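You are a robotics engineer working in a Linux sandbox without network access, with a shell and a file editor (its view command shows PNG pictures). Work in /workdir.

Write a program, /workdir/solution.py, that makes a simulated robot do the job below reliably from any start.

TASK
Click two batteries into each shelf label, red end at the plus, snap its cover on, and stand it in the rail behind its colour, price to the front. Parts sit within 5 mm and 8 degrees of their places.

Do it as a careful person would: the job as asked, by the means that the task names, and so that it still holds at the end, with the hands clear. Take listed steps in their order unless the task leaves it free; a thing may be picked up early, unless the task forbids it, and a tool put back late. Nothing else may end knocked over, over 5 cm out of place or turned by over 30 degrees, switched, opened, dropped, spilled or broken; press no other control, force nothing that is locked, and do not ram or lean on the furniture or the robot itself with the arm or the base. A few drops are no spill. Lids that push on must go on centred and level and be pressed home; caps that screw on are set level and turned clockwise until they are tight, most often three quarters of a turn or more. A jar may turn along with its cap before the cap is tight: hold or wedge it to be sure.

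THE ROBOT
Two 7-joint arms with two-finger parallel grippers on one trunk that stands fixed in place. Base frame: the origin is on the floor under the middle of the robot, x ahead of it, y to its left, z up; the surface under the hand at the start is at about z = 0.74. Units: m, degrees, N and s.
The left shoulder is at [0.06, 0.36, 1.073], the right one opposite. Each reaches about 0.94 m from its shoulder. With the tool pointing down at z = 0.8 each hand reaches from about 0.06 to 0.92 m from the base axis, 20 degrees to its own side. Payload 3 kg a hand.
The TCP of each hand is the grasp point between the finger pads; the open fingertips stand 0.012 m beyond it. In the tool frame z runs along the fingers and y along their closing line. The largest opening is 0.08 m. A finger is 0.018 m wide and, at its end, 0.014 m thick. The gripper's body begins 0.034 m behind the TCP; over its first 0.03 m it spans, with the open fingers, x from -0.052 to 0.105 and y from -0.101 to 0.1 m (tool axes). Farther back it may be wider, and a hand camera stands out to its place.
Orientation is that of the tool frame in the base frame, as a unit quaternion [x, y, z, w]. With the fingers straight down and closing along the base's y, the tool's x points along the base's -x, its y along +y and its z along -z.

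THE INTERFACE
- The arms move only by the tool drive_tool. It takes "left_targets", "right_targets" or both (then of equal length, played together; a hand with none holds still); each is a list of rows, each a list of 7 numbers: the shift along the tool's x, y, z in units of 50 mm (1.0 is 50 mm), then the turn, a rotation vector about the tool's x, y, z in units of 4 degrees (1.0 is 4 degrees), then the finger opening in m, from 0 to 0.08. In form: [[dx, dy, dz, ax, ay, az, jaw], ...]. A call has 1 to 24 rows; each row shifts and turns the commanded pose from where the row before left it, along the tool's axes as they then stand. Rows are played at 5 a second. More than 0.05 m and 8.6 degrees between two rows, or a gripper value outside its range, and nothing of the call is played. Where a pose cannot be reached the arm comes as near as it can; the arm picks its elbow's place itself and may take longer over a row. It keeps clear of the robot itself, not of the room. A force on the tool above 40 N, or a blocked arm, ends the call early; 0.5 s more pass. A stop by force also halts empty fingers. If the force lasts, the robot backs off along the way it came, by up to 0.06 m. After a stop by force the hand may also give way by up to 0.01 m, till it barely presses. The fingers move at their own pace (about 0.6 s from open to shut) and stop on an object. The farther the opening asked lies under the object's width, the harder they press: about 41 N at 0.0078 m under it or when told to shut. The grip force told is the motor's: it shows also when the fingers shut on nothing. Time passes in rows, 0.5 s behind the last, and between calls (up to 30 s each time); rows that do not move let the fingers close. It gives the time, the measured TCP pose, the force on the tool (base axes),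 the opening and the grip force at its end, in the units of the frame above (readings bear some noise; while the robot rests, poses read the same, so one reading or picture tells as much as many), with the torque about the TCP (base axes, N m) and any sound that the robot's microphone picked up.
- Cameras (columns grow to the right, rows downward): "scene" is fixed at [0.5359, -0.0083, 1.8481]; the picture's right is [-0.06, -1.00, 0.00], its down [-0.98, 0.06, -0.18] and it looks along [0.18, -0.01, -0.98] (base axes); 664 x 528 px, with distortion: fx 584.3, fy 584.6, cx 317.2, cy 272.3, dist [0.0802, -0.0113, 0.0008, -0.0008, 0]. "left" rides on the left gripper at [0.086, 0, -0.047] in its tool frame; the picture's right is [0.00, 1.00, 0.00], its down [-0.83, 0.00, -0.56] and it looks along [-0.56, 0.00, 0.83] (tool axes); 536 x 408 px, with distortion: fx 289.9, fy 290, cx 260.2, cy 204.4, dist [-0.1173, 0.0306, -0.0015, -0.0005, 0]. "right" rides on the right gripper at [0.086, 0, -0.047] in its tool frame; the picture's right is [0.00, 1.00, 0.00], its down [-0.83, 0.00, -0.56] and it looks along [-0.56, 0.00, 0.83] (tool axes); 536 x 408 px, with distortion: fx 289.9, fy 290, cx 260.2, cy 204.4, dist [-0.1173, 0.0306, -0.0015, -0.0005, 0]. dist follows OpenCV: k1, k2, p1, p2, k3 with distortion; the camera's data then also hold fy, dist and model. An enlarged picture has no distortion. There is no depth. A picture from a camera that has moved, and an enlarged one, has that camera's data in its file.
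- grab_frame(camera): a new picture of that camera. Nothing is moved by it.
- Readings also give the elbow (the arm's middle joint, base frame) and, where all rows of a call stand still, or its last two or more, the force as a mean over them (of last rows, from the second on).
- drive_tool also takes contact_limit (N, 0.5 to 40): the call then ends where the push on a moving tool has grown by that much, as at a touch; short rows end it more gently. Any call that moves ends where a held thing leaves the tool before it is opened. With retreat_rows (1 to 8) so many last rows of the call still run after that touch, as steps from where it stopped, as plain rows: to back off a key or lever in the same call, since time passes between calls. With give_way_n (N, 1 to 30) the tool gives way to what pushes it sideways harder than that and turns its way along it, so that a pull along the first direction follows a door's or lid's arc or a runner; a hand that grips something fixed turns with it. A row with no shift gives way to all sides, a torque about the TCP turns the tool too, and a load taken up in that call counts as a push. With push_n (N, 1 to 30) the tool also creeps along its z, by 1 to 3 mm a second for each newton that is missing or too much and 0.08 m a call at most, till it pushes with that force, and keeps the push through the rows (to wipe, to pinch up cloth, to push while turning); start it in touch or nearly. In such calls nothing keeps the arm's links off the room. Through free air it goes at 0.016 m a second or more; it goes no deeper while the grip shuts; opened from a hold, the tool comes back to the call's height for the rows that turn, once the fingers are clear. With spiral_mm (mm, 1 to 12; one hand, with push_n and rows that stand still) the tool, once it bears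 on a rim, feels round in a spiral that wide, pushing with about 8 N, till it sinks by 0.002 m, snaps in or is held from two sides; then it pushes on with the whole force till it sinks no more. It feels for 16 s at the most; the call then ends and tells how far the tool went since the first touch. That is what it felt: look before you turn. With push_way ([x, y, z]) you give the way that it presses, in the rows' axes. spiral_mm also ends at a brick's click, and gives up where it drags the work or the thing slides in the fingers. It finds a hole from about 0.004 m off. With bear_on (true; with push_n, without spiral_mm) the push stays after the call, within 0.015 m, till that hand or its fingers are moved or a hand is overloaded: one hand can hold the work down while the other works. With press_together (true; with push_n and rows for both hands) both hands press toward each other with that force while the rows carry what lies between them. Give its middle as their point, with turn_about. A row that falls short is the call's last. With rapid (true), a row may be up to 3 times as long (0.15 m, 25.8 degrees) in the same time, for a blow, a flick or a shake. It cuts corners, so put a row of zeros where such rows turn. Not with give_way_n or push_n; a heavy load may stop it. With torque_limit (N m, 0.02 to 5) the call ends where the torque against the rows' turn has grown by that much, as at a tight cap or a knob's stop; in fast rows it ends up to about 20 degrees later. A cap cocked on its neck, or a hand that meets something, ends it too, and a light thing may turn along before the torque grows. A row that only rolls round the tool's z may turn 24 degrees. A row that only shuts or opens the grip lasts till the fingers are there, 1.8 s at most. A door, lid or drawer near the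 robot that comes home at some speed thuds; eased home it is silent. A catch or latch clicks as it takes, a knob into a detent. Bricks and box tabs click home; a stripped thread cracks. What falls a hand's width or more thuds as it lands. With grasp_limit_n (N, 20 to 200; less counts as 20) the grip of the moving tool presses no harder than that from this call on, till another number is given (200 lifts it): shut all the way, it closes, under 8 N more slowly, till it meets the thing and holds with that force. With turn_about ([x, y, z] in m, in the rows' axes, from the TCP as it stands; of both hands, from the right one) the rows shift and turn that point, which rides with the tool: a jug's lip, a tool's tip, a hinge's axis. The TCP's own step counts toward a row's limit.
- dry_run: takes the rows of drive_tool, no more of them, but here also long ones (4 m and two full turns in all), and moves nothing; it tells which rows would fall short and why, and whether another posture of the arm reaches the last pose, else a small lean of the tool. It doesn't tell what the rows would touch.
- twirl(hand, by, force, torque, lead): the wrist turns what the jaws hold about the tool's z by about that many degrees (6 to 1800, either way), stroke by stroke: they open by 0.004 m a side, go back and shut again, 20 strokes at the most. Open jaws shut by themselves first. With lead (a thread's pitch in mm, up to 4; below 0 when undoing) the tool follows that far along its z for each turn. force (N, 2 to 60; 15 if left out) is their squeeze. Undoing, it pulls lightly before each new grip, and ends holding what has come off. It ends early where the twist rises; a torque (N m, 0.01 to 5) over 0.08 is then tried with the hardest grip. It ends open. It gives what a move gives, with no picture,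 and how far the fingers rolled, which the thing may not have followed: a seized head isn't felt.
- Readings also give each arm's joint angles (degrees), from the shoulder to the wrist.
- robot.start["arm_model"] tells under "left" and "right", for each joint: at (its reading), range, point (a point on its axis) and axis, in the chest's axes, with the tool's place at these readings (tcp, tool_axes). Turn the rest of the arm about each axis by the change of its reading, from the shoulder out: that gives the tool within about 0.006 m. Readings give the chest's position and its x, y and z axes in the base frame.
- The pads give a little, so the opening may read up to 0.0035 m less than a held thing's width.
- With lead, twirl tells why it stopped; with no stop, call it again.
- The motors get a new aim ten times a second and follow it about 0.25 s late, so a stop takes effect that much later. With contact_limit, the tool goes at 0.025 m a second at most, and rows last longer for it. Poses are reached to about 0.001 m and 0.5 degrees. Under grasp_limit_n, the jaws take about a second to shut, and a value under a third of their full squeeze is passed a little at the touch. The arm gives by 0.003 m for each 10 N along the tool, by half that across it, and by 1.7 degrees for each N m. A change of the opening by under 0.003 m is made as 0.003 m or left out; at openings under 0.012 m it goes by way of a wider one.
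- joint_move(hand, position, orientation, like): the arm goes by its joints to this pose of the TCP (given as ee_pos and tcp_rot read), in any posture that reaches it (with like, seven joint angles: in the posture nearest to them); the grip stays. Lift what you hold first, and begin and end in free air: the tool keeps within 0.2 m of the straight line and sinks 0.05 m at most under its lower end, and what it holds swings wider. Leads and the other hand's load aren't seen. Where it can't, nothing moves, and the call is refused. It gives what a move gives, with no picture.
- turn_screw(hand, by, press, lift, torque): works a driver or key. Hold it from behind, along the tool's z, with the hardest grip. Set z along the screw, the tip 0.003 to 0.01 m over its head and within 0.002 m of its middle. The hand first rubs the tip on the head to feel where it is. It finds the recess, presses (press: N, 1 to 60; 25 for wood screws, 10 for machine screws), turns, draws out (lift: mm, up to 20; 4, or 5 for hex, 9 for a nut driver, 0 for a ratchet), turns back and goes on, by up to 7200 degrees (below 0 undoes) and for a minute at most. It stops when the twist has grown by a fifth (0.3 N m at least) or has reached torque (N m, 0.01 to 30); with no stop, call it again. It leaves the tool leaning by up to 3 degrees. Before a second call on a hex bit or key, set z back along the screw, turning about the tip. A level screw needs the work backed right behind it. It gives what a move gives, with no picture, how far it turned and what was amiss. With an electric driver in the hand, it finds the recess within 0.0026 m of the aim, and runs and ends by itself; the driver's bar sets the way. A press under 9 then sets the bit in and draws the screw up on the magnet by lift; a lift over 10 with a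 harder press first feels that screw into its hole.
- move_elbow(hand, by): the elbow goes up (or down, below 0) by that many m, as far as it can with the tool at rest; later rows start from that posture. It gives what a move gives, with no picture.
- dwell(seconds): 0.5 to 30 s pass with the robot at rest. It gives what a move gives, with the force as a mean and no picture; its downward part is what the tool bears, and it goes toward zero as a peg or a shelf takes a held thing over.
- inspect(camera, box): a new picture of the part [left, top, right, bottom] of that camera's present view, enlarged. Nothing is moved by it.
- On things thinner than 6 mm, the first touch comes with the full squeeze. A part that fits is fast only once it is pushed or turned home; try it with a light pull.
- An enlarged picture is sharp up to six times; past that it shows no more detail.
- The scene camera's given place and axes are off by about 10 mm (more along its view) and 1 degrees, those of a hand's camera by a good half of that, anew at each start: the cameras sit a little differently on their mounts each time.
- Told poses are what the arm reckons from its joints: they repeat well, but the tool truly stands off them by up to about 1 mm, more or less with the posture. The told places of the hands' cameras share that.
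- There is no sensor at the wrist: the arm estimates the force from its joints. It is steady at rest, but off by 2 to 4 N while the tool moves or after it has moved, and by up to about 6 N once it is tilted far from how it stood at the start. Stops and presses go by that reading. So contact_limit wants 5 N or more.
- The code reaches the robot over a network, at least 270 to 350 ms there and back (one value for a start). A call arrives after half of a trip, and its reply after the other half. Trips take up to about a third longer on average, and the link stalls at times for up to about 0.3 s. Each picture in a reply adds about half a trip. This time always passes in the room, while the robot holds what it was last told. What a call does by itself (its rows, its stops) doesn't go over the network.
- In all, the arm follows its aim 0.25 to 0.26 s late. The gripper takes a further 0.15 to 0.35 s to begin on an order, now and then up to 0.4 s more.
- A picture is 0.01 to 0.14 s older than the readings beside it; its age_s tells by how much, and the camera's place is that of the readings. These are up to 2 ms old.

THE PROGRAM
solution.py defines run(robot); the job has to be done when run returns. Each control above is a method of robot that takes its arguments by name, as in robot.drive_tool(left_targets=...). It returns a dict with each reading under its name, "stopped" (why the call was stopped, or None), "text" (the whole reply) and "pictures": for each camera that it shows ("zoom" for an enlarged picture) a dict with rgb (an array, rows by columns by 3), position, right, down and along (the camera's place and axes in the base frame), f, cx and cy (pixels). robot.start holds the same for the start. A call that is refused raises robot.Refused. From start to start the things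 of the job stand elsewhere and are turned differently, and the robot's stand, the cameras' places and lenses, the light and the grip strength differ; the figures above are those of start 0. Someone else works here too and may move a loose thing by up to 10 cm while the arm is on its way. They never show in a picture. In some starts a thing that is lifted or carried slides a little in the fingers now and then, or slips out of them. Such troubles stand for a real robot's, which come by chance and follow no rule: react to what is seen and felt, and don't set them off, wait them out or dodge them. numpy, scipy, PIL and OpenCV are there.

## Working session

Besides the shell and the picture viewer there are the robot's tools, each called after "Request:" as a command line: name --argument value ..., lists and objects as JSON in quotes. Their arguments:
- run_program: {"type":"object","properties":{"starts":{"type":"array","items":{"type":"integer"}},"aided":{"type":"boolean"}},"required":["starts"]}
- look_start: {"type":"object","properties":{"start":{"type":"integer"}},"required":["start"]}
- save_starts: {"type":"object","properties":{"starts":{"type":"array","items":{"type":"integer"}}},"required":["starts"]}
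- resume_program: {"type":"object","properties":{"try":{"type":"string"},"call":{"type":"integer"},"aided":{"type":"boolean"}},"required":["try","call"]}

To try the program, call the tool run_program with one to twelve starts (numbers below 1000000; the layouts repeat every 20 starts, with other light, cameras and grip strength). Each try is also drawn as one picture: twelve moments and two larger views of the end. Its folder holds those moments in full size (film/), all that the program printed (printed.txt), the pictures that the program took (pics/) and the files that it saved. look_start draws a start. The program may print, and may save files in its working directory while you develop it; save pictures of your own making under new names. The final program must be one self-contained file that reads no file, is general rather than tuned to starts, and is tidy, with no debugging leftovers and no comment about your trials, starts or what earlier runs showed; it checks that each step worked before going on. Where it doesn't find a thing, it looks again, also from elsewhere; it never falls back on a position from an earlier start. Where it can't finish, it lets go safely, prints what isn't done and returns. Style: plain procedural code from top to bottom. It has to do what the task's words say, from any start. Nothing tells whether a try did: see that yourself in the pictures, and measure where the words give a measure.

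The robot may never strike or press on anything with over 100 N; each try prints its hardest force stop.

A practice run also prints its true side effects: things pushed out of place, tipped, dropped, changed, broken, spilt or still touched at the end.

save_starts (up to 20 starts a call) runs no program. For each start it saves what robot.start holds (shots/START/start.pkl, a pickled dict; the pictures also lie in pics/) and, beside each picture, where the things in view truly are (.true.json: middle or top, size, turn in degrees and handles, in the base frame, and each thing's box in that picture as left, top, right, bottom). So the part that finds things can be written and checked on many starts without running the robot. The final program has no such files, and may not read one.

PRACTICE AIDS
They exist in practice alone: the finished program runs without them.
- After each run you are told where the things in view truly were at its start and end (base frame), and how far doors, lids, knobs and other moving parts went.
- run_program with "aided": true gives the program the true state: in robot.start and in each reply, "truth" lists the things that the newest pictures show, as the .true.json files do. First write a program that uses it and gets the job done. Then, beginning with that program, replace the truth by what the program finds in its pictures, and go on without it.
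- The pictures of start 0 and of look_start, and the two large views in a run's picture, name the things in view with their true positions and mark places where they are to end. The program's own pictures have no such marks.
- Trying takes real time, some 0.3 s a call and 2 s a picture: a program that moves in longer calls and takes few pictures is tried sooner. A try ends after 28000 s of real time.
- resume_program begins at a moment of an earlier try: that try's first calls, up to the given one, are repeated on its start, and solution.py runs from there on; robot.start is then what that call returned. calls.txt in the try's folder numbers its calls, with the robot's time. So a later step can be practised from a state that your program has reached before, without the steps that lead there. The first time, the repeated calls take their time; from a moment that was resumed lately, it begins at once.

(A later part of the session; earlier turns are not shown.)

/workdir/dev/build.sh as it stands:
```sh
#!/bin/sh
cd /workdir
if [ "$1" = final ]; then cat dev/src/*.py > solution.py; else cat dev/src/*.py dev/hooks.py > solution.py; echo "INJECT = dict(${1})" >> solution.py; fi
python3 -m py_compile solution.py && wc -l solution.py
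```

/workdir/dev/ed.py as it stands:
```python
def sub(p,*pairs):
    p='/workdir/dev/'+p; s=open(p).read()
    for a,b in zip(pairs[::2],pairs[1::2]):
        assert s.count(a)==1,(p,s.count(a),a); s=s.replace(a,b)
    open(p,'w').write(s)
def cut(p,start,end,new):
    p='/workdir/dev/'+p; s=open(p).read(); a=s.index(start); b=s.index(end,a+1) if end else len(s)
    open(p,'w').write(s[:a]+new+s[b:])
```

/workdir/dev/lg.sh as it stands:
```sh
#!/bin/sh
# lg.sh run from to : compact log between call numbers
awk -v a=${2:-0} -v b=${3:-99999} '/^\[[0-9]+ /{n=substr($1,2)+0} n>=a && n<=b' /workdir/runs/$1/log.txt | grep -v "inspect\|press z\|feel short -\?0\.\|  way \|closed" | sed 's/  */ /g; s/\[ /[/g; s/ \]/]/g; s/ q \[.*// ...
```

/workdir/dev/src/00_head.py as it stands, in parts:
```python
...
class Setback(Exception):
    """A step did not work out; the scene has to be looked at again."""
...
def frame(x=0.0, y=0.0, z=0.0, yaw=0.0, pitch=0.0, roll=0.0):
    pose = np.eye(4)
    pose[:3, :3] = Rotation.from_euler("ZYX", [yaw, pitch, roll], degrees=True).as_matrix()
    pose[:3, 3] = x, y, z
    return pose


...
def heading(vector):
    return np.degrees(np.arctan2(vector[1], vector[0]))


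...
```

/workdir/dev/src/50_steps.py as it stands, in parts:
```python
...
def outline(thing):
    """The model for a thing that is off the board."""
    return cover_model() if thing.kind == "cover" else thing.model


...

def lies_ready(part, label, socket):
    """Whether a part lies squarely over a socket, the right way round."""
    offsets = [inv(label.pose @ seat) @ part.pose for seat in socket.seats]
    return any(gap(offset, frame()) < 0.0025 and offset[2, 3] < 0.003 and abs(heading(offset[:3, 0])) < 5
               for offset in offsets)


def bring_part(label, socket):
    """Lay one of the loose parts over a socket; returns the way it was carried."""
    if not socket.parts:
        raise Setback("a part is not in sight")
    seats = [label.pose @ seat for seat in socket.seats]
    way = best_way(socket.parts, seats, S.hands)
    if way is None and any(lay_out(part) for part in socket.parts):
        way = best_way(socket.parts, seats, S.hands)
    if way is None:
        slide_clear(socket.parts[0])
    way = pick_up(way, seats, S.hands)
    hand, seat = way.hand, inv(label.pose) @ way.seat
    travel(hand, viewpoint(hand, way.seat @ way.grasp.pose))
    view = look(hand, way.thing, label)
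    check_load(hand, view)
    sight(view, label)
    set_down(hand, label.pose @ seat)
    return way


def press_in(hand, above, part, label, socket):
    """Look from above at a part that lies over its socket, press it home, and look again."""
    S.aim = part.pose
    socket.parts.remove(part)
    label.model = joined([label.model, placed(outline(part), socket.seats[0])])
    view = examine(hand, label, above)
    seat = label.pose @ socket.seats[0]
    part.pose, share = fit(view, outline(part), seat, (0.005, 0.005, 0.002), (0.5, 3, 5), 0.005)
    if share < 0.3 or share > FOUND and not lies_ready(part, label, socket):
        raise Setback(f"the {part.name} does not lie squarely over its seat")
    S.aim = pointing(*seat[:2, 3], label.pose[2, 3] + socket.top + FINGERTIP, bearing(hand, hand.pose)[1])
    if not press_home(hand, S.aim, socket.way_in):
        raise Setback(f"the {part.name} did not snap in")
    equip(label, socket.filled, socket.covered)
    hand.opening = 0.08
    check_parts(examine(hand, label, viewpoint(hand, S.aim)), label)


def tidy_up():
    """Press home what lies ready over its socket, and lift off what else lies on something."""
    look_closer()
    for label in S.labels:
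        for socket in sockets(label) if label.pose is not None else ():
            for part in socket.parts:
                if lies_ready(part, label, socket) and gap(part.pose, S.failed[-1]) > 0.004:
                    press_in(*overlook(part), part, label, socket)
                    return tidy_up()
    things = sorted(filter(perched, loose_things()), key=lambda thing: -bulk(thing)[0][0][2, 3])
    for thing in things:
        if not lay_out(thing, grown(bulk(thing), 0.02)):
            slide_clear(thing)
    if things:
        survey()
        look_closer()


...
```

```bash
cd /workdir/dev; python3 - <<'E'
from ed import *
G='src/50_steps.py'
cut(G,'def lies_ready(','def bring_part(','''def squarely_over(pose, label, socket, play):
    """Whether a part at this pose lies over a socket, the right way round."""
    offsets = [inv(label.pose @ seat) @ pose for seat in socket.seats]
    return any(gap(offset, frame()) < play and offset[2, 3] < 0.003 and abs(heading(offset[:3, 0])) < 5
               for offset in offsets)


''')
sub(G,'''    part.pose, share = fit(view, outline(part), seat, (0.005, 0.005, 0.002), (0.5, 3, 5), 0.005)
    if share < 0.3 or share > FOUND and not lies_ready(part, label, socket):
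        raise Setback(f"the {part.name} does not lie squarely over its seat")
''','''    for depth in (0, socket.way_in):
        pose, share = fit(view, outline(part), frame(z=-depth) @ seat, (0.005, 0.005, 0.001), (0.5, 3, 5), 0.005)
        if share > 0.3 and (share < FOUND or squarely_over(pose, label, socket, 0.0025)):
            break
    else:
        raise Setback(f"the {part.name} does not lie squarely over its seat")
''','if lies_ready(part, label, socket) and','if squarely_over(part.pose, label, socket, 0.005) and')
E
cd ..; sh dev/build.sh "most=4, battery=0.25, cover=0.4, label=0.4, **{'label-left':0.5,'label-right':0.4}, seed=1"
```

```text
1606 solution.py
```

Request:
run_program --starts '[30,33,35,36]' --aided true

```text
start 30: the program ran to its end; ended at 1414 s after 682 calls; force stops 0; side effects: none; picture: runs/033_start30/film.png
truly, at the start (base frame, m): shelf label middle [0.586, -0.21, 0.755], turned 90.0 degrees; shelf label middle [0.575, -0.015, 0.755], turned -79.0 degrees; shelf label middle [0.586, -0.1, 0.755], turned 90.0 degrees; battery middle [0.713, 0.26, 0.761], turned -90.0 degrees; battery middle [0.713, 0.16, 0.761], turned 90.0 degrees; battery cover middle [0.723, -0.36, 0.755], turned -90.0 degrees; battery middle [0.633, 0.26, 0.761], turned 90.0 degrees; battery middle [0.633, 0.16, 0.761], turned -90.0 degrees; battery cover middle [0.62, -0.4, 0.755], turned 178.0 degrees; battery middle [0.553, 0.26, 0.761], turned -90.0 degrees; battery middle [0.553, 0.16, 0.761], turned 90.0 degrees; battery cover middle [0.543, -0.36, 0.755], turned -90.0 degrees; green kit board middle [0.633, -0.1, 0.749], turned -90.0 degrees; label rail middle [0.728, -0.1, 0.761], turned -90.0 degrees; shelf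 label leaflet middle [0.959, -0.177, 0.873], turned -89.0 degrees
truly, at the end (base frame, m): shelf label middle [0.733, -0.005, 0.798], turned 90.0 degrees; shelf label middle [0.733, -0.1, 0.798], turned 90.0 degrees; shelf label middle [0.733, -0.195, 0.798], turned 90.0 degrees; battery cover middle [0.741, -0.005, 0.806], turned -90.0 degrees; battery cover middle [0.741, -0.195, 0.806], turned 90.0 degrees; battery cover middle [0.741, -0.1, 0.806], turned -90.0 degrees
INJECT label-right
Looking again: the yellow label has slipped out of the right hand.
Looking again: no hand could take the yellow label where it lay.
Looking again: the cover is not where it was.
Looking again: the battery has slipped out of the left hand.
Looking again: the battery has slipped out of the left hand.
INJECT cover
Looking again: the cover has slipped out of the right hand.
INJECT cover
Looking again: the cover has slipped out of the right hand.
INJECT label-left
Looking again: the pink label has slipped out of the left hand.
calls 678 looks 151 time 1413.5 cpu 284

start 33: the program ran to its end; ended at 1690 s after 813 calls; force stops 0; side effects: none; picture: runs/033_start33/film.png
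truly, at the start (base frame, m): shelf label middle [0.536, -0.21, 0.755], turned 90.0 degrees; shelf label middle [0.536, 0.01, 0.755], turned 90.0 degrees; shelf label middle [0.536, -0.1, 0.755], turned 90.0 degrees; battery middle [0.663, 0.26, 0.761], turned -90.0 degrees; battery middle [0.663, 0.16, 0.761], turned 90.0 degrees; battery cover middle [0.673, -0.36, 0.755], turned -90.0 degrees; battery middle [0.583, 0.26, 0.761], turned 90.0 degrees; battery middle [0.583, 0.16, 0.761], turned -90.0 degrees; battery cover middle [0.567, -0.467, 0.755], turned -173.0 degrees; battery middle [0.503, 0.26, 0.761], turned -90.0 degrees; battery middle [0.503, 0.16, 0.761], turned 90.0 degrees; battery cover middle [0.493, -0.36, 0.755], turned -90.0 degrees; green kit board middle [0.583, -0.1, 0.749], turned -90.0 degrees; label rail middle [0.678, -0.1, 0.761], turned -90.0 degrees; shelf label leaflet middle [0.921, -0.101, 0.873], turned -100.0 degrees
truly, at the end (base frame, m): shelf label middle [0.682, -0.01, 0.798], turned 90.0 degrees; shelf label middle [0.681, -0.104, 0.798], turned 90.0 degrees; shelf label middle [0.681, -0.2, 0.798], turned 90.0 degrees; battery middle [0.687, -0.01, 0.795], turned 90.0 degrees; battery middle [0.689, -0.01, 0.816], turned 90.0 degrees; battery cover middle [0.689, -0.104, 0.806], turned -90.0 degrees; battery middle [0.687, -0.2, 0.795], turned 90.0 degrees; battery cover middle [0.69, -0.01, 0.805], turned 90.0 degrees; battery middle [0.688, -0.2, 0.816], turned 90.0 degrees; battery cover middle [0.689, -0.2, 0.805], turned -90.0 degrees; security tag middle [0.498, -0.79, 0.75], turned -110.0 degrees; green kit board middle [0.583, -0.1, 0.749], turned -90.0 degrees
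Looking again: the pink label is not where it was.
Looking again: no hand could take the cover where it lay.
INJECT label-left
Looking again: the yellow label has slipped out of the left hand.
INJECT label-left
Looking again: the yellow label has slipped out of the left hand.
INJECT label-right
Looking again: the yellow label has slipped out of the right hand.
Looking again: the yellow label does not go into its pocket.
INJECT label-right
Looking again: the yellow label has slipped out of the right hand.
calls 809 looks 200 time 1689.3 cpu 253

start 35: the program ran to its end; ended at 1440 s after 701 calls; force stops 0; side effects: none; picture: runs/033_start35/film.png
truly, at the start (base frame, m): shelf label middle [0.686, -0.21, 0.755], turned 90.0 degrees; shelf label middle [0.681, -0.004, 0.755], turned -92.0 degrees; shelf label middle [0.705, -0.103, 0.755], turned 140.0 degrees; battery middle [0.813, 0.26, 0.761], turned -90.0 degrees; battery middle [0.813, 0.16, 0.761], turned 90.0 degrees; battery cover middle [0.823, -0.36, 0.755], turned -90.0 degrees; battery middle [0.733, 0.26, 0.761], turned 90.0 degrees; battery middle [0.733, 0.16, 0.761], turned -90.0 degrees; battery cover middle [0.723, -0.396, 0.755], turned -9.0 degrees; battery middle [0.653, 0.26, 0.761], turned -90.0 degrees; battery middle [0.653, 0.16, 0.761], turned 90.0 degrees; battery cover middle [0.643, -0.36, 0.755], turned -90.0 degrees; green kit board middle [0.733, -0.1, 0.749], turned -90.0 degrees; label rail middle [0.828, -0.1, 0.761], turned -90.0 degrees
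truly, at the end (base frame, m): shelf label middle [0.833, -0.005, 0.798], turned 90.0 degrees; shelf label middle [0.833, -0.099, 0.798], turned 90.0 degrees; shelf label middle [0.833, -0.195, 0.798], turned 90.0 degrees; battery middle [0.84, -0.005, 0.816], turned 90.0 degrees; battery middle [0.839, -0.005, 0.795], turned 90.0 degrees; battery cover middle [0.841, -0.005, 0.806], turned -90.0 degrees; battery cover middle [0.841, -0.195, 0.806], turned -90.0 degrees; battery cover middle [0.841, -0.099, 0.806], turned -90.0 degrees
Looking again: the pink label is not where it was.
INJECT battery
Looking again: the battery has slipped out of the left hand.
INJECT battery
Looking again: the battery has slipped out of the left hand.
INJECT label-left
Looking again: the yellow label has slipped out of the left hand.
INJECT label-right
Looking again: the yellow label has slipped out of the right hand.
Looking again: the teal label has slipped out of the left hand.
calls 697 looks 167 time 1439.5 cpu 194

start 36: the program ran to its end; ended at 1103 s after 455 calls; force stops 0; side effects: none; picture: runs/033_start36/film.png
truly, at the start (base frame, m): shelf label middle [0.581, -0.269, 0.755], turned -94.0 degrees; shelf label middle [0.58, -0.013, 0.755], turned -6.0 degrees; shelf label middle [0.586, -0.15, 0.755], turned 90.0 degrees; battery middle [0.713, 0.21, 0.761], turned -90.0 degrees; battery middle [0.713, 0.11, 0.761], turned 90.0 degrees; battery cover middle [0.723, -0.41, 0.755], turned -90.0 degrees; battery middle [0.633, 0.21, 0.761], turned 90.0 degrees; battery middle [0.633, 0.11, 0.761], turned -90.0 degrees; battery cover middle [0.642, -0.447, 0.755], turned 146.0 degrees; battery middle [0.553, 0.21, 0.761], turned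 -90.0 degrees; battery middle [0.553, 0.11, 0.761], turned 90.0 degrees; battery cover middle [0.543, -0.41, 0.755], turned -90.0 degrees; green kit board middle [0.633, -0.15, 0.749], turned -90.0 degrees; label rail middle [0.728, -0.15, 0.761], turned -90.0 degrees; shelf label leaflet middle [0.938, -0.133, 0.873], turned -84.0 degrees
truly, at the end (base frame, m): shelf label middle [0.581, -0.269, 0.755], turned -94.0 degrees; shelf label middle [0.79, -0.103, 0.763], turned 1.0 degrees; shelf label middle [0.586, -0.15, 0.755], turned 90.0 degrees; battery middle [0.713, 0.21, 0.761], turned -90.0 degrees; battery middle [0.713, 0.11, 0.761], turned 90.0 degrees; battery cover middle [0.723, -0.41, 0.755], turned -90.0 degrees; battery middle [0.633, 0.21, 0.761], turned 90.0 degrees; battery middle [0.633, 0.11, 0.761], turned -90.0 degrees; battery cover middle [0.642, -0.447, 0.755], turned 146.0 degrees; battery cover middle [0.79, -0.111, 0.755], turned -179.0 degrees; green kit board middle [0.633, -0.15, 0.749], turned -90.0 degrees
INJECT label-left
Looking again: the yellow label has slipped out of the left hand.
INJECT label-right
Looking again: the yellow label has slipped out of the right hand.
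INJECT label-right
Looking again: the yellow label has slipped out of the right hand.
Looking again: no hand could take the yellow label where it lay.
Looking again: the fingers met something on the way to the yellow label.
Looking again: the fingers met something on the way to the yellow label.
Looking again: the fingers met something on the way to the yellow label.
Looking again: the fingers met something on the way to the yellow label.
Looking again: the fingers met something on the way to the yellow label.
Traceback (most recent call last):
  File "solution.py", line 1602, in run
    try: _run(_Robot(robot))
         ~~~~^^^^^^^^^^^^^^^
  File "solution.py", line 1495, in run
    survey()
    ~~~~~~^^
  File "solution.py", line 1558, in g
    if before: before(*a, **k)
               ~~~~~~^^^^^^^^^
  File "solution.py", line 1593, in _stop
    if len(_D.last) >= 5 and len(set(_D.last[-5:])) == 1: raise RuntimeError('looping')
                                                          ^^^^^^^^^^^^^^^^^^^^^^^^^^^^^
RuntimeError: looping

calls 452 looks 143 time 1103.0 cpu 584
```

```bash
cd /workdir; grep -n "SETBACK\|INJECT " runs/033_start36/log.txt | cut -c1-150 | head -12;  grep -n "SETBACK\|INJECT " runs/033_start33/log.txt | cut -c1-150; grep -n "SETBACK\|INJECT " runs/033_start30/log.txt | cut -c1-150 | head -5
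```

```text
146:[137 290s] !! INJECT label-left row 11 of 14 [571.1   7.1 865.3]
148:[138 298s] !! SETBACK the yellow label has slipped out of the left hand [1.0, 1.0]
214:[190 418s] !! INJECT label-right row 5 of 8 [ 726.8 -150.5  854.6]
216:[191 424s] !! SETBACK the yellow label has slipped out of the right hand [0.99, 0.99, 0.86, 0.86, 0.86]
273:[232 533s] !! INJECT label-right row 14 of 24 [727.4 -94.  828.8]
275:[233 541s] !! SETBACK the yellow label has slipped out of the right hand [1.0, 0.42]
326:[272 645s] !! SETBACK no hand could take the yellow label where it lay [0.95, 0.95]
380:[307 726s] !! SETBACK the fingers met something on the way to the yellow label [0.89, 0.89]
434:[342 819s] !! SETBACK the fingers met something on the way to the yellow label [0.96, 0.96]
488:[377 915s] !! SETBACK the fingers met something on the way to the yellow label [1.0, 1.0]
542:[414 1003s] !! SETBACK the fingers met something on the way to the yellow label [0.96, 0.96]
596:[450 1097s] !! SETBACK the fingers met something on the way to the yellow label [1.0, 1.0]
12:[19 38s] !! SETBACK the pink label is not where it was [0.99, 0.51, 0.99, 0.99, 0.52, 0.0]
102:[93 215s] !! SETBACK no hand could take the cover where it lay [0.89, 0.89]
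334:[288 609s] !! INJECT label-left row 3 of 11 [525.6  27.8 838.5]
336:[289 615s] !! SETBACK the yellow label has slipped out of the left hand [1.0, 0.99]
394:[330 707s] !! INJECT label-left row 2 of 11 [522.9  24.5 829.1]
396:[331 714s] !! SETBACK the yellow label has slipped out of the left hand [0.98, 1.0]
463:[385 835s] !! INJECT label-right row 8 of 20 [547.1 -61.2 861.2]
465:[386 843s] !! SETBACK the yellow label has slipped out of the right hand [0.98, 1.0, 0.86, 0.86, 0.86]
541:[450 987s] !! SETBACK the yellow label does not go into its pocket [1.0, 1.0]
599:[498 1100s] !! INJECT label-right row 9 of 24 [519.4 -22.  844.4]
601:[499 1103s] !! SETBACK the yellow label has slipped out of the right hand [1.0, 1.0]
155:[149 310s] !! INJECT label-right row 15 of 20 [ 617.2 -101.6  846.7]
157:[150 318s] !! SETBACK the yellow label has slipped out of the right hand [1.0, 1.0, 0.86, 0.86, 0.86]
209:[189 420s] !! SETBACK no hand could take the yellow label where it lay [0.89, 0.88]
354:[324 685s] !! SETBACK the cover is not where it was [0.22, 0.14, 0.25, 0.14, 0.21, 0.21]
491:[455 947s] !! SETBACK the battery has slipped out of the left hand [0.97, 0.97]
```

View /workdir/runs/033_start36/film.png

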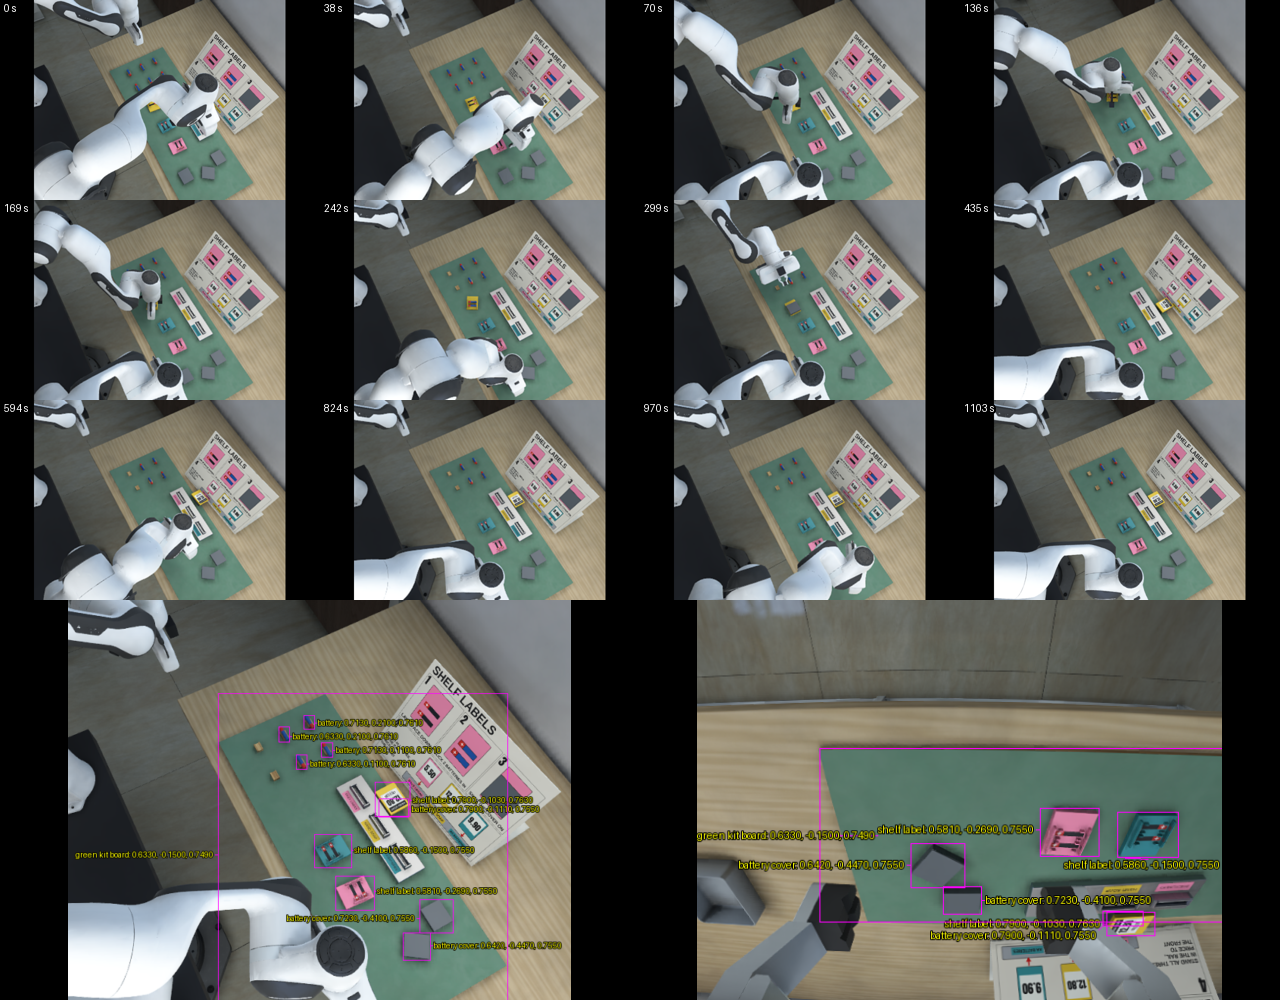

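```bash
cd /workdir; python3 - <<'E'
import json,glob
rows=[]
for d in sorted(glob.glob('shots/*'),key=lambda s:int(s.split('/')[1])):
    t=None
    for f in glob.glob(d+'/pics/*scene.true.json'):
        t=json.load(open(f))
    if t is None: continue
    T=t if isinstance(t,list) else t.get('things',t)
    L=[x for x in T if 'leaflet' in x['name']]; B=[x for x in T if 'board' in x['name']]
    if L and B:
        rows.append((round(L[0]['centre'][0]-B[0]['centre'][0],3),round(L[0]['centre'][1]-B[0]['centre'][1],3),L[0]['yaw']))
        last=L[0]
print(last); print(sorted(set(rows)))
E
W=170 dev/lg.sh 033_start33 60 93 | grep -v "tag \[\|look [0-9]\|battery" ; W=200 dev/lg.sh 033_start33 415 460 | grep -v "tag \[\|look [0-9]\|battery"; W=120 dev/lg.sh 033_start36 290 307 | grep -v "tag \[\|look [0-9]\|battery" | tail -6
```

```text
{'name': 'shelf label leaflet', 'centre': [0.912, -0.277, 0.873], 'size': [0.42, 0.193, 0.265], 'yaw': -79.0, 'tilt': 0, 'foot_top_z': [0.74, 1.005], 'box': [334, 44, 599, 242]}
[(0.305, 0.017, -84.0), (0.305, 0.018, -84.0), (0.315, -0.005, -97.0), (0.32, -0.018, -87.0), (0.32, -0.017, -87.0), (0.322, -0.071, -101.0), (0.322, -0.045, -88.0), (0.322, -0.044, -88.0), (0.323, -0.068, -99.0), (0.323, 0.089, -81.0), (0.323, 0.09, -81.0), (0.326, -0.077, -89.0), (0.329, -0.027, -79.0), (0.329, 0.034, -100.0), (0.332, -0.038, -96.0), (0.332, -0.037, -95.0), (0.336, 0.02, -85.0), (0.337, 0.068, -87.0), (0.338, -0.001, -100.0), (0.347, -0.044, -82.0)]
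[61 158s] sight teal label [535.7 -100.2 748.3 -0. 0. 0.] err [-0.3 -0.2 0.8] trueyaw 90.0 tilt 0 [0.99, 0.99]
[64 166s] sight yellow label [536. 7.4 748.3 -0.3 -0. -0.] err [-0. -2.6 0.8] trueyaw 90.0 tilt 0 [0.99, 0.99]
[67 173s] sight cover [566.2 -467.6 748.3 -83.3 0. -0.] err [-0.8 -0.6 0.3] trueyaw -173.0 tilt 0 [0.99, 0.99]
[69 176s] sight cover [491.8 -360.4 748.3 -0.1 0. 0.] err [-1.2 -0.4 0.3] trueyaw -90.0 tilt 0 [0.98, 0.94]
[71 178s] sight cover [662.1 -358.4 756.7 -91.1 -1.5 -4.4] err [-10.4 1.8 8.6] trueyaw -90.0 tilt 0 [0.88, 0.6]
[84 198s] == lay_out cover
[84 198s] == slide_clear cover
[93 215s] !! SETBACK no hand could take the cover where it lay [0.89, 0.89]
[93 215s] == recover 
[416 912s] == lay_out yellow label
[419 919s] sight yellow label [540.9 -6.3 770.3 -129.9 -0. 180.] err [-0.1 -0.3 -0.2] trueyaw 140.0 tilt 180 [1.0, 1.0]
[427 933s] load yellow label change [0.1 -0. -0.1 0.1 0.4 -0.] [500. -0.1 800.5 -0. -0.7 179.6] err [0.1 -0.2 0.] trueyaw -90.0 tilt 180 [1.0] w 0.0583
[433 942s] == take_by_the_head yellow label
[435 945s] sight yellow label [535. -0.1 770.3 -0.5 -0. 180.] err [0. -0.1 -0.2] trueyaw -90.0 tilt 180 [1.0, 1.0]
[441 954s] == stand_in_rail yellow label
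[445 964s] load yellow label change [0. 0. 0. 0. 0. 0.] [669.9 -101.4 826.9 -36.3 89.8 -36.6] err [-0.6 -4.4 7.9] trueyaw 92.0 tilt 93 [0.32, 0.27, 0.15, 0.32] w 0.0601
[449 970s] * drive_tool ['right_targets'] stopped in row 3 (right hand): the force on the tool changed by as much as was asked; the commanded pose now lies on the row's line, as far along as the tool 
[449 970s] feel short 15.9 off [-11.4 -2.1 -11. 0.5 0.1 0.2] F -0.5
[450 987s] * drive_tool ['right_targets'] None ['the right tool went since the first touch: [-0.0014, -0.0019, -0.0006]']
[450 987s] !! SETBACK the yellow label does not go into its pocket [1.0, 1.0]
[450 987s] == recover 
[456 1001s] feel short 2.5 off [1.9 0.7 -1.5 0.2 0.4 -0.1] F 8.3
[460 1012s] == survey 
[302 713s] == lay_out yellow label
[305 722s] sight yellow label [790.4 -102.6 769.7 91.7 -0. -180.] err [0.4 0.4 -0.8] trueyaw 1.0 tilt 180 [0.89, 0.89]
[307 726s] * drive_tool ['right_targets'] stopped in row 4 (right hand): the force on the tool changed by as much as was
[307 726s] feel short 14.8 off [-1. 0.3 -14.8 0. 0.2 0.4] F 0.3
[307 726s] !! SETBACK the fingers met something on the way to the yellow label [0.89, 0.89]
[307 726s] == recover 
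```

```bash
cd /workdir; ls; ls dev dev/src; wc -l dev/src/*; cat dev/build.sh; cat dev/src/00_head.py dev/src/10_models.py
```

```text
__pycache__
dev
m1.png
m2.png
pics
runs
shots
solution.py
start0
tab.py
dev:
base.py
build.sh
c13.npy
col.py
ed.py
exp_head.py
exp_slip.py
g1.py
g2.py
g3.py
g4.py
geo.py
hooks.py
kin.py
last.sh
lg.sh
lib.py
lib2.py
mont.py
mount13.npy
o27.npy
reg.py
res.py
rows.pkl
sol_012.py
sol_021.py
src
src_019
src_021
src_030
t1.py
t10.py
t11.py
t12.py
t13.py
t14.py
t15.py
t16.py
t17.py
t18.py
t19.py
t2.py
t20.py
t21.py
t22.py
t23.py
t24.py
t25.py
t26.py
t27.py
t28.py
t29.py
t3.py
t30.py
t31.py
t32.py
t4.py
t5.py
t6.py
t7.py
t8.py
t9.py

dev/src:
00_head.py
10_models.py
20_vision.py
30_motion.py
40_scene.py
50_steps.py
  171 dev/src/00_head.py
  126 dev/src/10_models.py
  202 dev/src/20_vision.py
  129 dev/src/30_motion.py
  400 dev/src/40_scene.py
  479 dev/src/50_steps.py
 1507 total
#!/bin/sh
cd /workdir
if [ "$1" = final ]; then cat dev/src/*.py > solution.py; else cat dev/src/*.py dev/hooks.py > solution.py; echo "INJECT = dict(${1})" >> solution.py; fi
python3 -m py_compile solution.py && wc -l solution.py
"""Put batteries and covers on three shelf labels and stand them in the rail.

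Parts are found by fitting small edge models to the hand cameras' pictures.
A label is laid where both arms reach it; the left hand brings its batteries
and the right hand its cover. The left hand then passes it to the right hand,
which stands it in the pocket behind the tag of its colour.

Lengths are in metres, angles in degrees, and poses are 4 x 4 matrices.
"""
from itertools import permutations, product

import cv2
import numpy as np
from numpy.linalg import inv, norm
from scipy.optimize import least_squares
from scipy.spatial.transform import Rotation

COLOURS = ("pink", "yellow", "teal")
TONES = COLOURS + ("red", "blue", "grey", "slate", "green")

# A label's frame lies in the middle of its price face: x runs to the bare
# tongue, y to the plus marks and z out of the battery side.
PLATE = (0.076, 0.059, 0.008)
BAYS = (-0.0185, 0.0025)
COVER = (0.0537, 0.0586, 0.014)
COVER_X = -0.008
BATTERY_LENGTH = 0.044
BATTERY_RADIUS = 0.00525
RED_FROM = 0.0092         # from the middle of a battery to its red end
BATTERY_REST = 0.0058     # a battery lies this far over its seat before it clicks
COVER_REST = 0.0015       # the same for a cover
CRADLE_AXIS = 0.0132      # heights over the board
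TAG_HEIGHT = 0.0125
POCKET_DEPTH = 0.015
POCKET_X = 0.026          # from the middle of a tag to the middle of its pocket
POCKET_PITCH = 0.095
BOARD_THICKNESS = 0.008
TABLE_TOP = 0.74          # a first guess
FINGERTIP = 0.012         # from the TCP to the end of the fingers
GAPE = 0.008              # the fingers open this much wider than what they take
RELEASE = 0.005           # and this much to let it go
SQUEEZE = 20              # newtons; the cover's walls are thin
SURE = 0.8                # the share of a model's edges that leaves no doubt,
FOUND = 0.65              # that has to show from close by,
GLIMPSED = 0.55           # and that is worth a closer look
ROUNDS = 24               # how often the scene is looked at anew before giving up


class Record:
    """A bundle of named values."""

    def __init__(self, **fields):
        self.__dict__.update(fields)


class Setback(Exception):
    """A step did not work out; the scene has to be looked at again."""


S = Record()              # the robot, its hands and what is known of the scene


# ------------------------------------------------------------------ geometry

def frame(x=0.0, y=0.0, z=0.0, yaw=0.0, pitch=0.0, roll=0.0):
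    pose = np.eye(4)
    pose[:3, :3] = Rotation.from_euler("ZYX", [yaw, pitch, roll], degrees=True).as_matrix()
    pose[:3, 3] = x, y, z
    return pose


def pointing(x=0.0, y=0.0, z=0.0, spin=0.0, lean=0.0):
    """A tool pose with the fingers down; a lean lowers the camera, which is at -x for no spin."""
    return frame(x, y, z, yaw=spin, pitch=180 - lean)


def nudge(step):
    """The pose of a shift and a rotation vector (radians)."""
    pose = np.eye(4)
    pose[:3, :3] = cv2.Rodrigues(np.array(step[3:], float))[0]
    pose[:3, 3] = step[:3]
    return pose


def difference(first, second):
    """The step that leads from one pose to another, in the axes of the first."""
    between = inv(first) @ second
    return np.r_[between[:3, 3], Rotation.from_matrix(between[:3, :3]).as_rotvec()]


def alike(first, second, shift, turn):
    step = difference(first, second)
    return norm(step[:3]) < shift and np.degrees(norm(step[3:])) < turn


def carry(pose, points):
    return np.asarray(points) @ pose[:3, :3].T + pose[:3, 3]


def unit(vectors):
    return vectors / np.maximum(norm(vectors, axis=-1, keepdims=True), 1e-12)


def wrap(angle):
    return (angle + 180.0) % 360.0 - 180.0


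def heading(vector):
    return np.degrees(np.arctan2(vector[1], vector[0]))


def gap(first, second):
    """How far apart two poses are, seen from above."""
    return norm(first[:2, 3] - second[:2, 3])


def box(xs, ys, zs):
    """A box as its pose and half sizes."""
    spans = np.array([xs, ys, zs], float)
    return frame(*spans.mean(axis=1)), np.abs(spans[:, 1] - spans[:, 0]) / 2


def moved(boxes, pose):
    return [(pose @ place, half) for place, half in boxes]


def grown(boxes, margin):
    return [(place, half + margin) for place, half in boxes]


def clearance(boxes, others):
    """The narrowest gap between two sets of boxes; below 0 they overlap."""
    places = np.array([place for place, _ in others])
    halves = np.array([half for _, half in others])
    narrowest = np.inf
    for place, half in boxes:
        offsets = places[:, :3, 3] - place[:3, 3]
        turns = np.abs(place[:3, :3].T @ places[:, :3, :3])
        mine = np.abs(offsets @ place[:3, :3]) - half - np.einsum("nij,nj->ni", turns, halves)
        theirs = np.abs(np.einsum("ni,nij->nj", offsets, places[:, :3, :3])) - halves - half @ turns
        narrowest = min(narrowest, np.c_[mine, theirs].max(axis=1).min())
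    return narrowest


def hidden(points, eye, boxes):
    """Which points have one of the boxes between them and the eye."""
    result = np.zeros(len(points), bool)
    for place, half in boxes:
        start = (points - place[:3, 3]) @ place[:3, :3]
        ray = (eye - points) @ place[:3, :3] + 1e-12
        near, far = (-half - start) / ray, (half - start) / ray
        enter = np.maximum(np.minimum(near, far).max(axis=1), 0.0)
        result |= enter < np.minimum(np.maximum(near, far).min(axis=1), 1.0)
    return result


def finger_boxes(opening):
    boxes = []
    for side in (-1, 1):
        for half_x, ys, zs in ((0.009, (0.0, 0.014), (-0.007, FINGERTIP)),
                               (0.0095, (0.008, 0.021), (-0.015, -0.007)),
                               (0.0105, (0.012, 0.026), (-0.040, -0.015))):
            boxes.append(box((-half_x, half_x), side * (opening / 2 + np.array(ys)), zs))
    return boxes


def palm_boxes():
    return [box((-0.025, 0.025), (-0.101, 0.101), (-0.09, -0.034)),
            box((-0.052, 0.105), (-0.025, 0.025), (-0.08, -0.034))]


# -------------------------------------------------------------------- models
# A model has boxes, which hide things, and points along its edges. An edge
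# point shows when its "front" face looks at the camera and its "back" face
# looks away; its tone then lies on the inner side of the edge only.

EDGE = np.dtype([(name, float, 3) for name in ("point", "along", "out", "front", "back")]
                + [("tone", int), ("rounding", float), ("play", float)])


def edge(start, end, out, front, back, tone):
    start, end = np.array(start, float), np.array(end, float)
    count = max(1, int(norm(end - start) / 0.0025))
    points = np.zeros(count, EDGE)
    points["point"] = start + np.outer(np.arange(1, count + 1) / (count + 1), end - start)
    points["along"], points["out"] = unit(end - start), unit(np.array(out, float))
    points["front"], points["back"], points["tone"] = front, back, TONES.index(tone)
    return points


def rectangle(xs, ys):
    return np.array([(xs[0], ys[0]), (xs[1], ys[0]), (xs[1], ys[1]), (xs[0], ys[1])])


def prism(outline, low, high, tone):
    """The edges of a convex solid of one tone; its outline runs anticlockwise."""
    following = np.roll(outline, -1, axis=0)
    sides = unit(np.cross(np.c_[following - outline, np.zeros(len(outline))], (0, 0, 1)))
    up = np.array([0.0, 0.0, 1.0])
    edges = []
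    for a, b, side, next_side in zip(outline, following, sides, np.roll(sides, -1, axis=0)):
        for start, end, other in (((*a, high), (*b, high), up), ((*a, low), (*b, low), -up),
                                  ((*b, low), (*b, high), next_side)):
            edges += [edge(start, end, side + other, side, other, tone),
                      edge(start, end, side + other, other, side, tone)]
    return Record(edges=np.concatenate(edges), boxes=[])


def patch(xs, ys, z, tone, facing=1, hole=False):
    """A printed rectangle of this tone, or a hole in a face of this tone."""
    outline = rectangle(xs, ys)
    normal = np.array([0, 0, facing])
    edges = [edge((*a, z), (*b, z), np.cross((*(b - a), 0), (0, 0, -1 if hole else 1)),
                  normal, -normal, tone)
             for a, b in zip(outline, np.roll(outline, -1, axis=0))]
    return Record(edges=np.concatenate(edges), boxes=[])


def placed(model, pose):
    edges = model.edges.copy()
    edges["point"] = carry(pose, edges["point"])
    for name in ("along", "out", "front", "back"):
        edges[name] = edges[name] @ pose[:3, :3].T
    return Record(edges=edges, boxes=moved(model.boxes, pose))


def joined(models, boxes=()):
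    return Record(edges=np.concatenate([model.edges for model in models]),
                  boxes=[each for model in models for each in model.boxes] + list(boxes))


def slab(size, tone, rounding):
    x, y, top = size[0] / 2 - rounding, size[1] / 2 - rounding, size[2] - rounding
    model = prism(rectangle((-x, x), (-y, y)), rounding, top, tone)
    model.edges["rounding"] = rounding
    model.boxes = grown([box((-x, x), (-y, y), (rounding, top))], 0.6 * rounding)
    return model


def cover_model():
    return slab(COVER, "grey", 0.0005)


def cover_top_model():
    """A lying cover is known by its top; its sides take the tint of what it lies on."""
    x, y = COVER[0] / 2, COVER[1] / 2
    return joined([patch((-x, x), (-y, y), COVER[2], "slate")], cover_model().boxes)


def battery_model():
    """The frame lies in the battery's middle, with x towards the red end."""
    angles = np.radians(np.arange(0, 360, 18))
    ring = 0.985 * BATTERY_RADIUS * np.c_[np.cos(angles), np.sin(angles)]
    end = BATTERY_LENGTH / 2 - 0.0005     # the ends are chamfered
    core = [box((-0.0035, 0.0035), (-0.0035, 0.0035), (0.0002 - end, end - 0.0002))]
    return placed(joined([prism(ring, -end, RED_FROM, "blue"), prism(ring, RED_FROM, end, "red")],
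                         core + moved(core, frame(yaw=45))), frame(pitch=90))


def battery_seat(bay):
    return frame(BAYS[bay], 0, PLATE[2] + BATTERY_RADIUS, yaw=90)


def cover_seat():
    return frame(COVER_X, 0, PLATE[2])


def label_model(colour, filled=(), covered=False):
    top = PLATE[2]
    parts = [slab(PLATE, colour, 0.0015),
             patch((-0.033, 0.021), (-0.0246, 0.0246), 0, colour, facing=-1, hole=True)]
    if covered:
        cover = placed(cover_model(), cover_seat())
        cover.edges["play"] = 0.0004
        return joined(parts + [cover])
    ribs = [box((-0.0325, 0.0165), (side * 0.023, side * 0.027), (top, 0.015))
            for side in (-1, 1)]
    for bay, x in enumerate(BAYS):
        ribs += [box((x + side * 0.0055, x + side * 0.009), (y - 0.003, y + 0.003), (top, 0.0145))
                 for side in (-1, 1) for y in (-0.0155, 0.0155)]
        if bay in filled:
            parts.append(placed(battery_model(), battery_seat(bay)))
        else:
            strip = (x - 0.004, x + 0.004)
            parts += [patch(strip, (-0.021, 0.021), top, colour, hole=True),
                      patch(strip, (0.008, 0.021), top, "red")]
    return joined(parts, grown(ribs, 0.0004))


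def tag_model(colour):
    """The frame lies in the middle of a rail's tag, with x towards its pocket."""
    xs, ys = (-0.010, 0.010), (-0.032, 0.032)
    rail = [box((-0.014, 0.066), (-0.055, 0.055), (-TAG_HEIGHT, -0.001)),
            box((POCKET_X - 0.009, POCKET_X + 0.009), (-0.036, 0.036), (-0.001, POCKET_DEPTH))]
    return joined([patch(xs, ys, 0, colour), patch(xs, ys, 0, "grey", hole=True)], rail)
```

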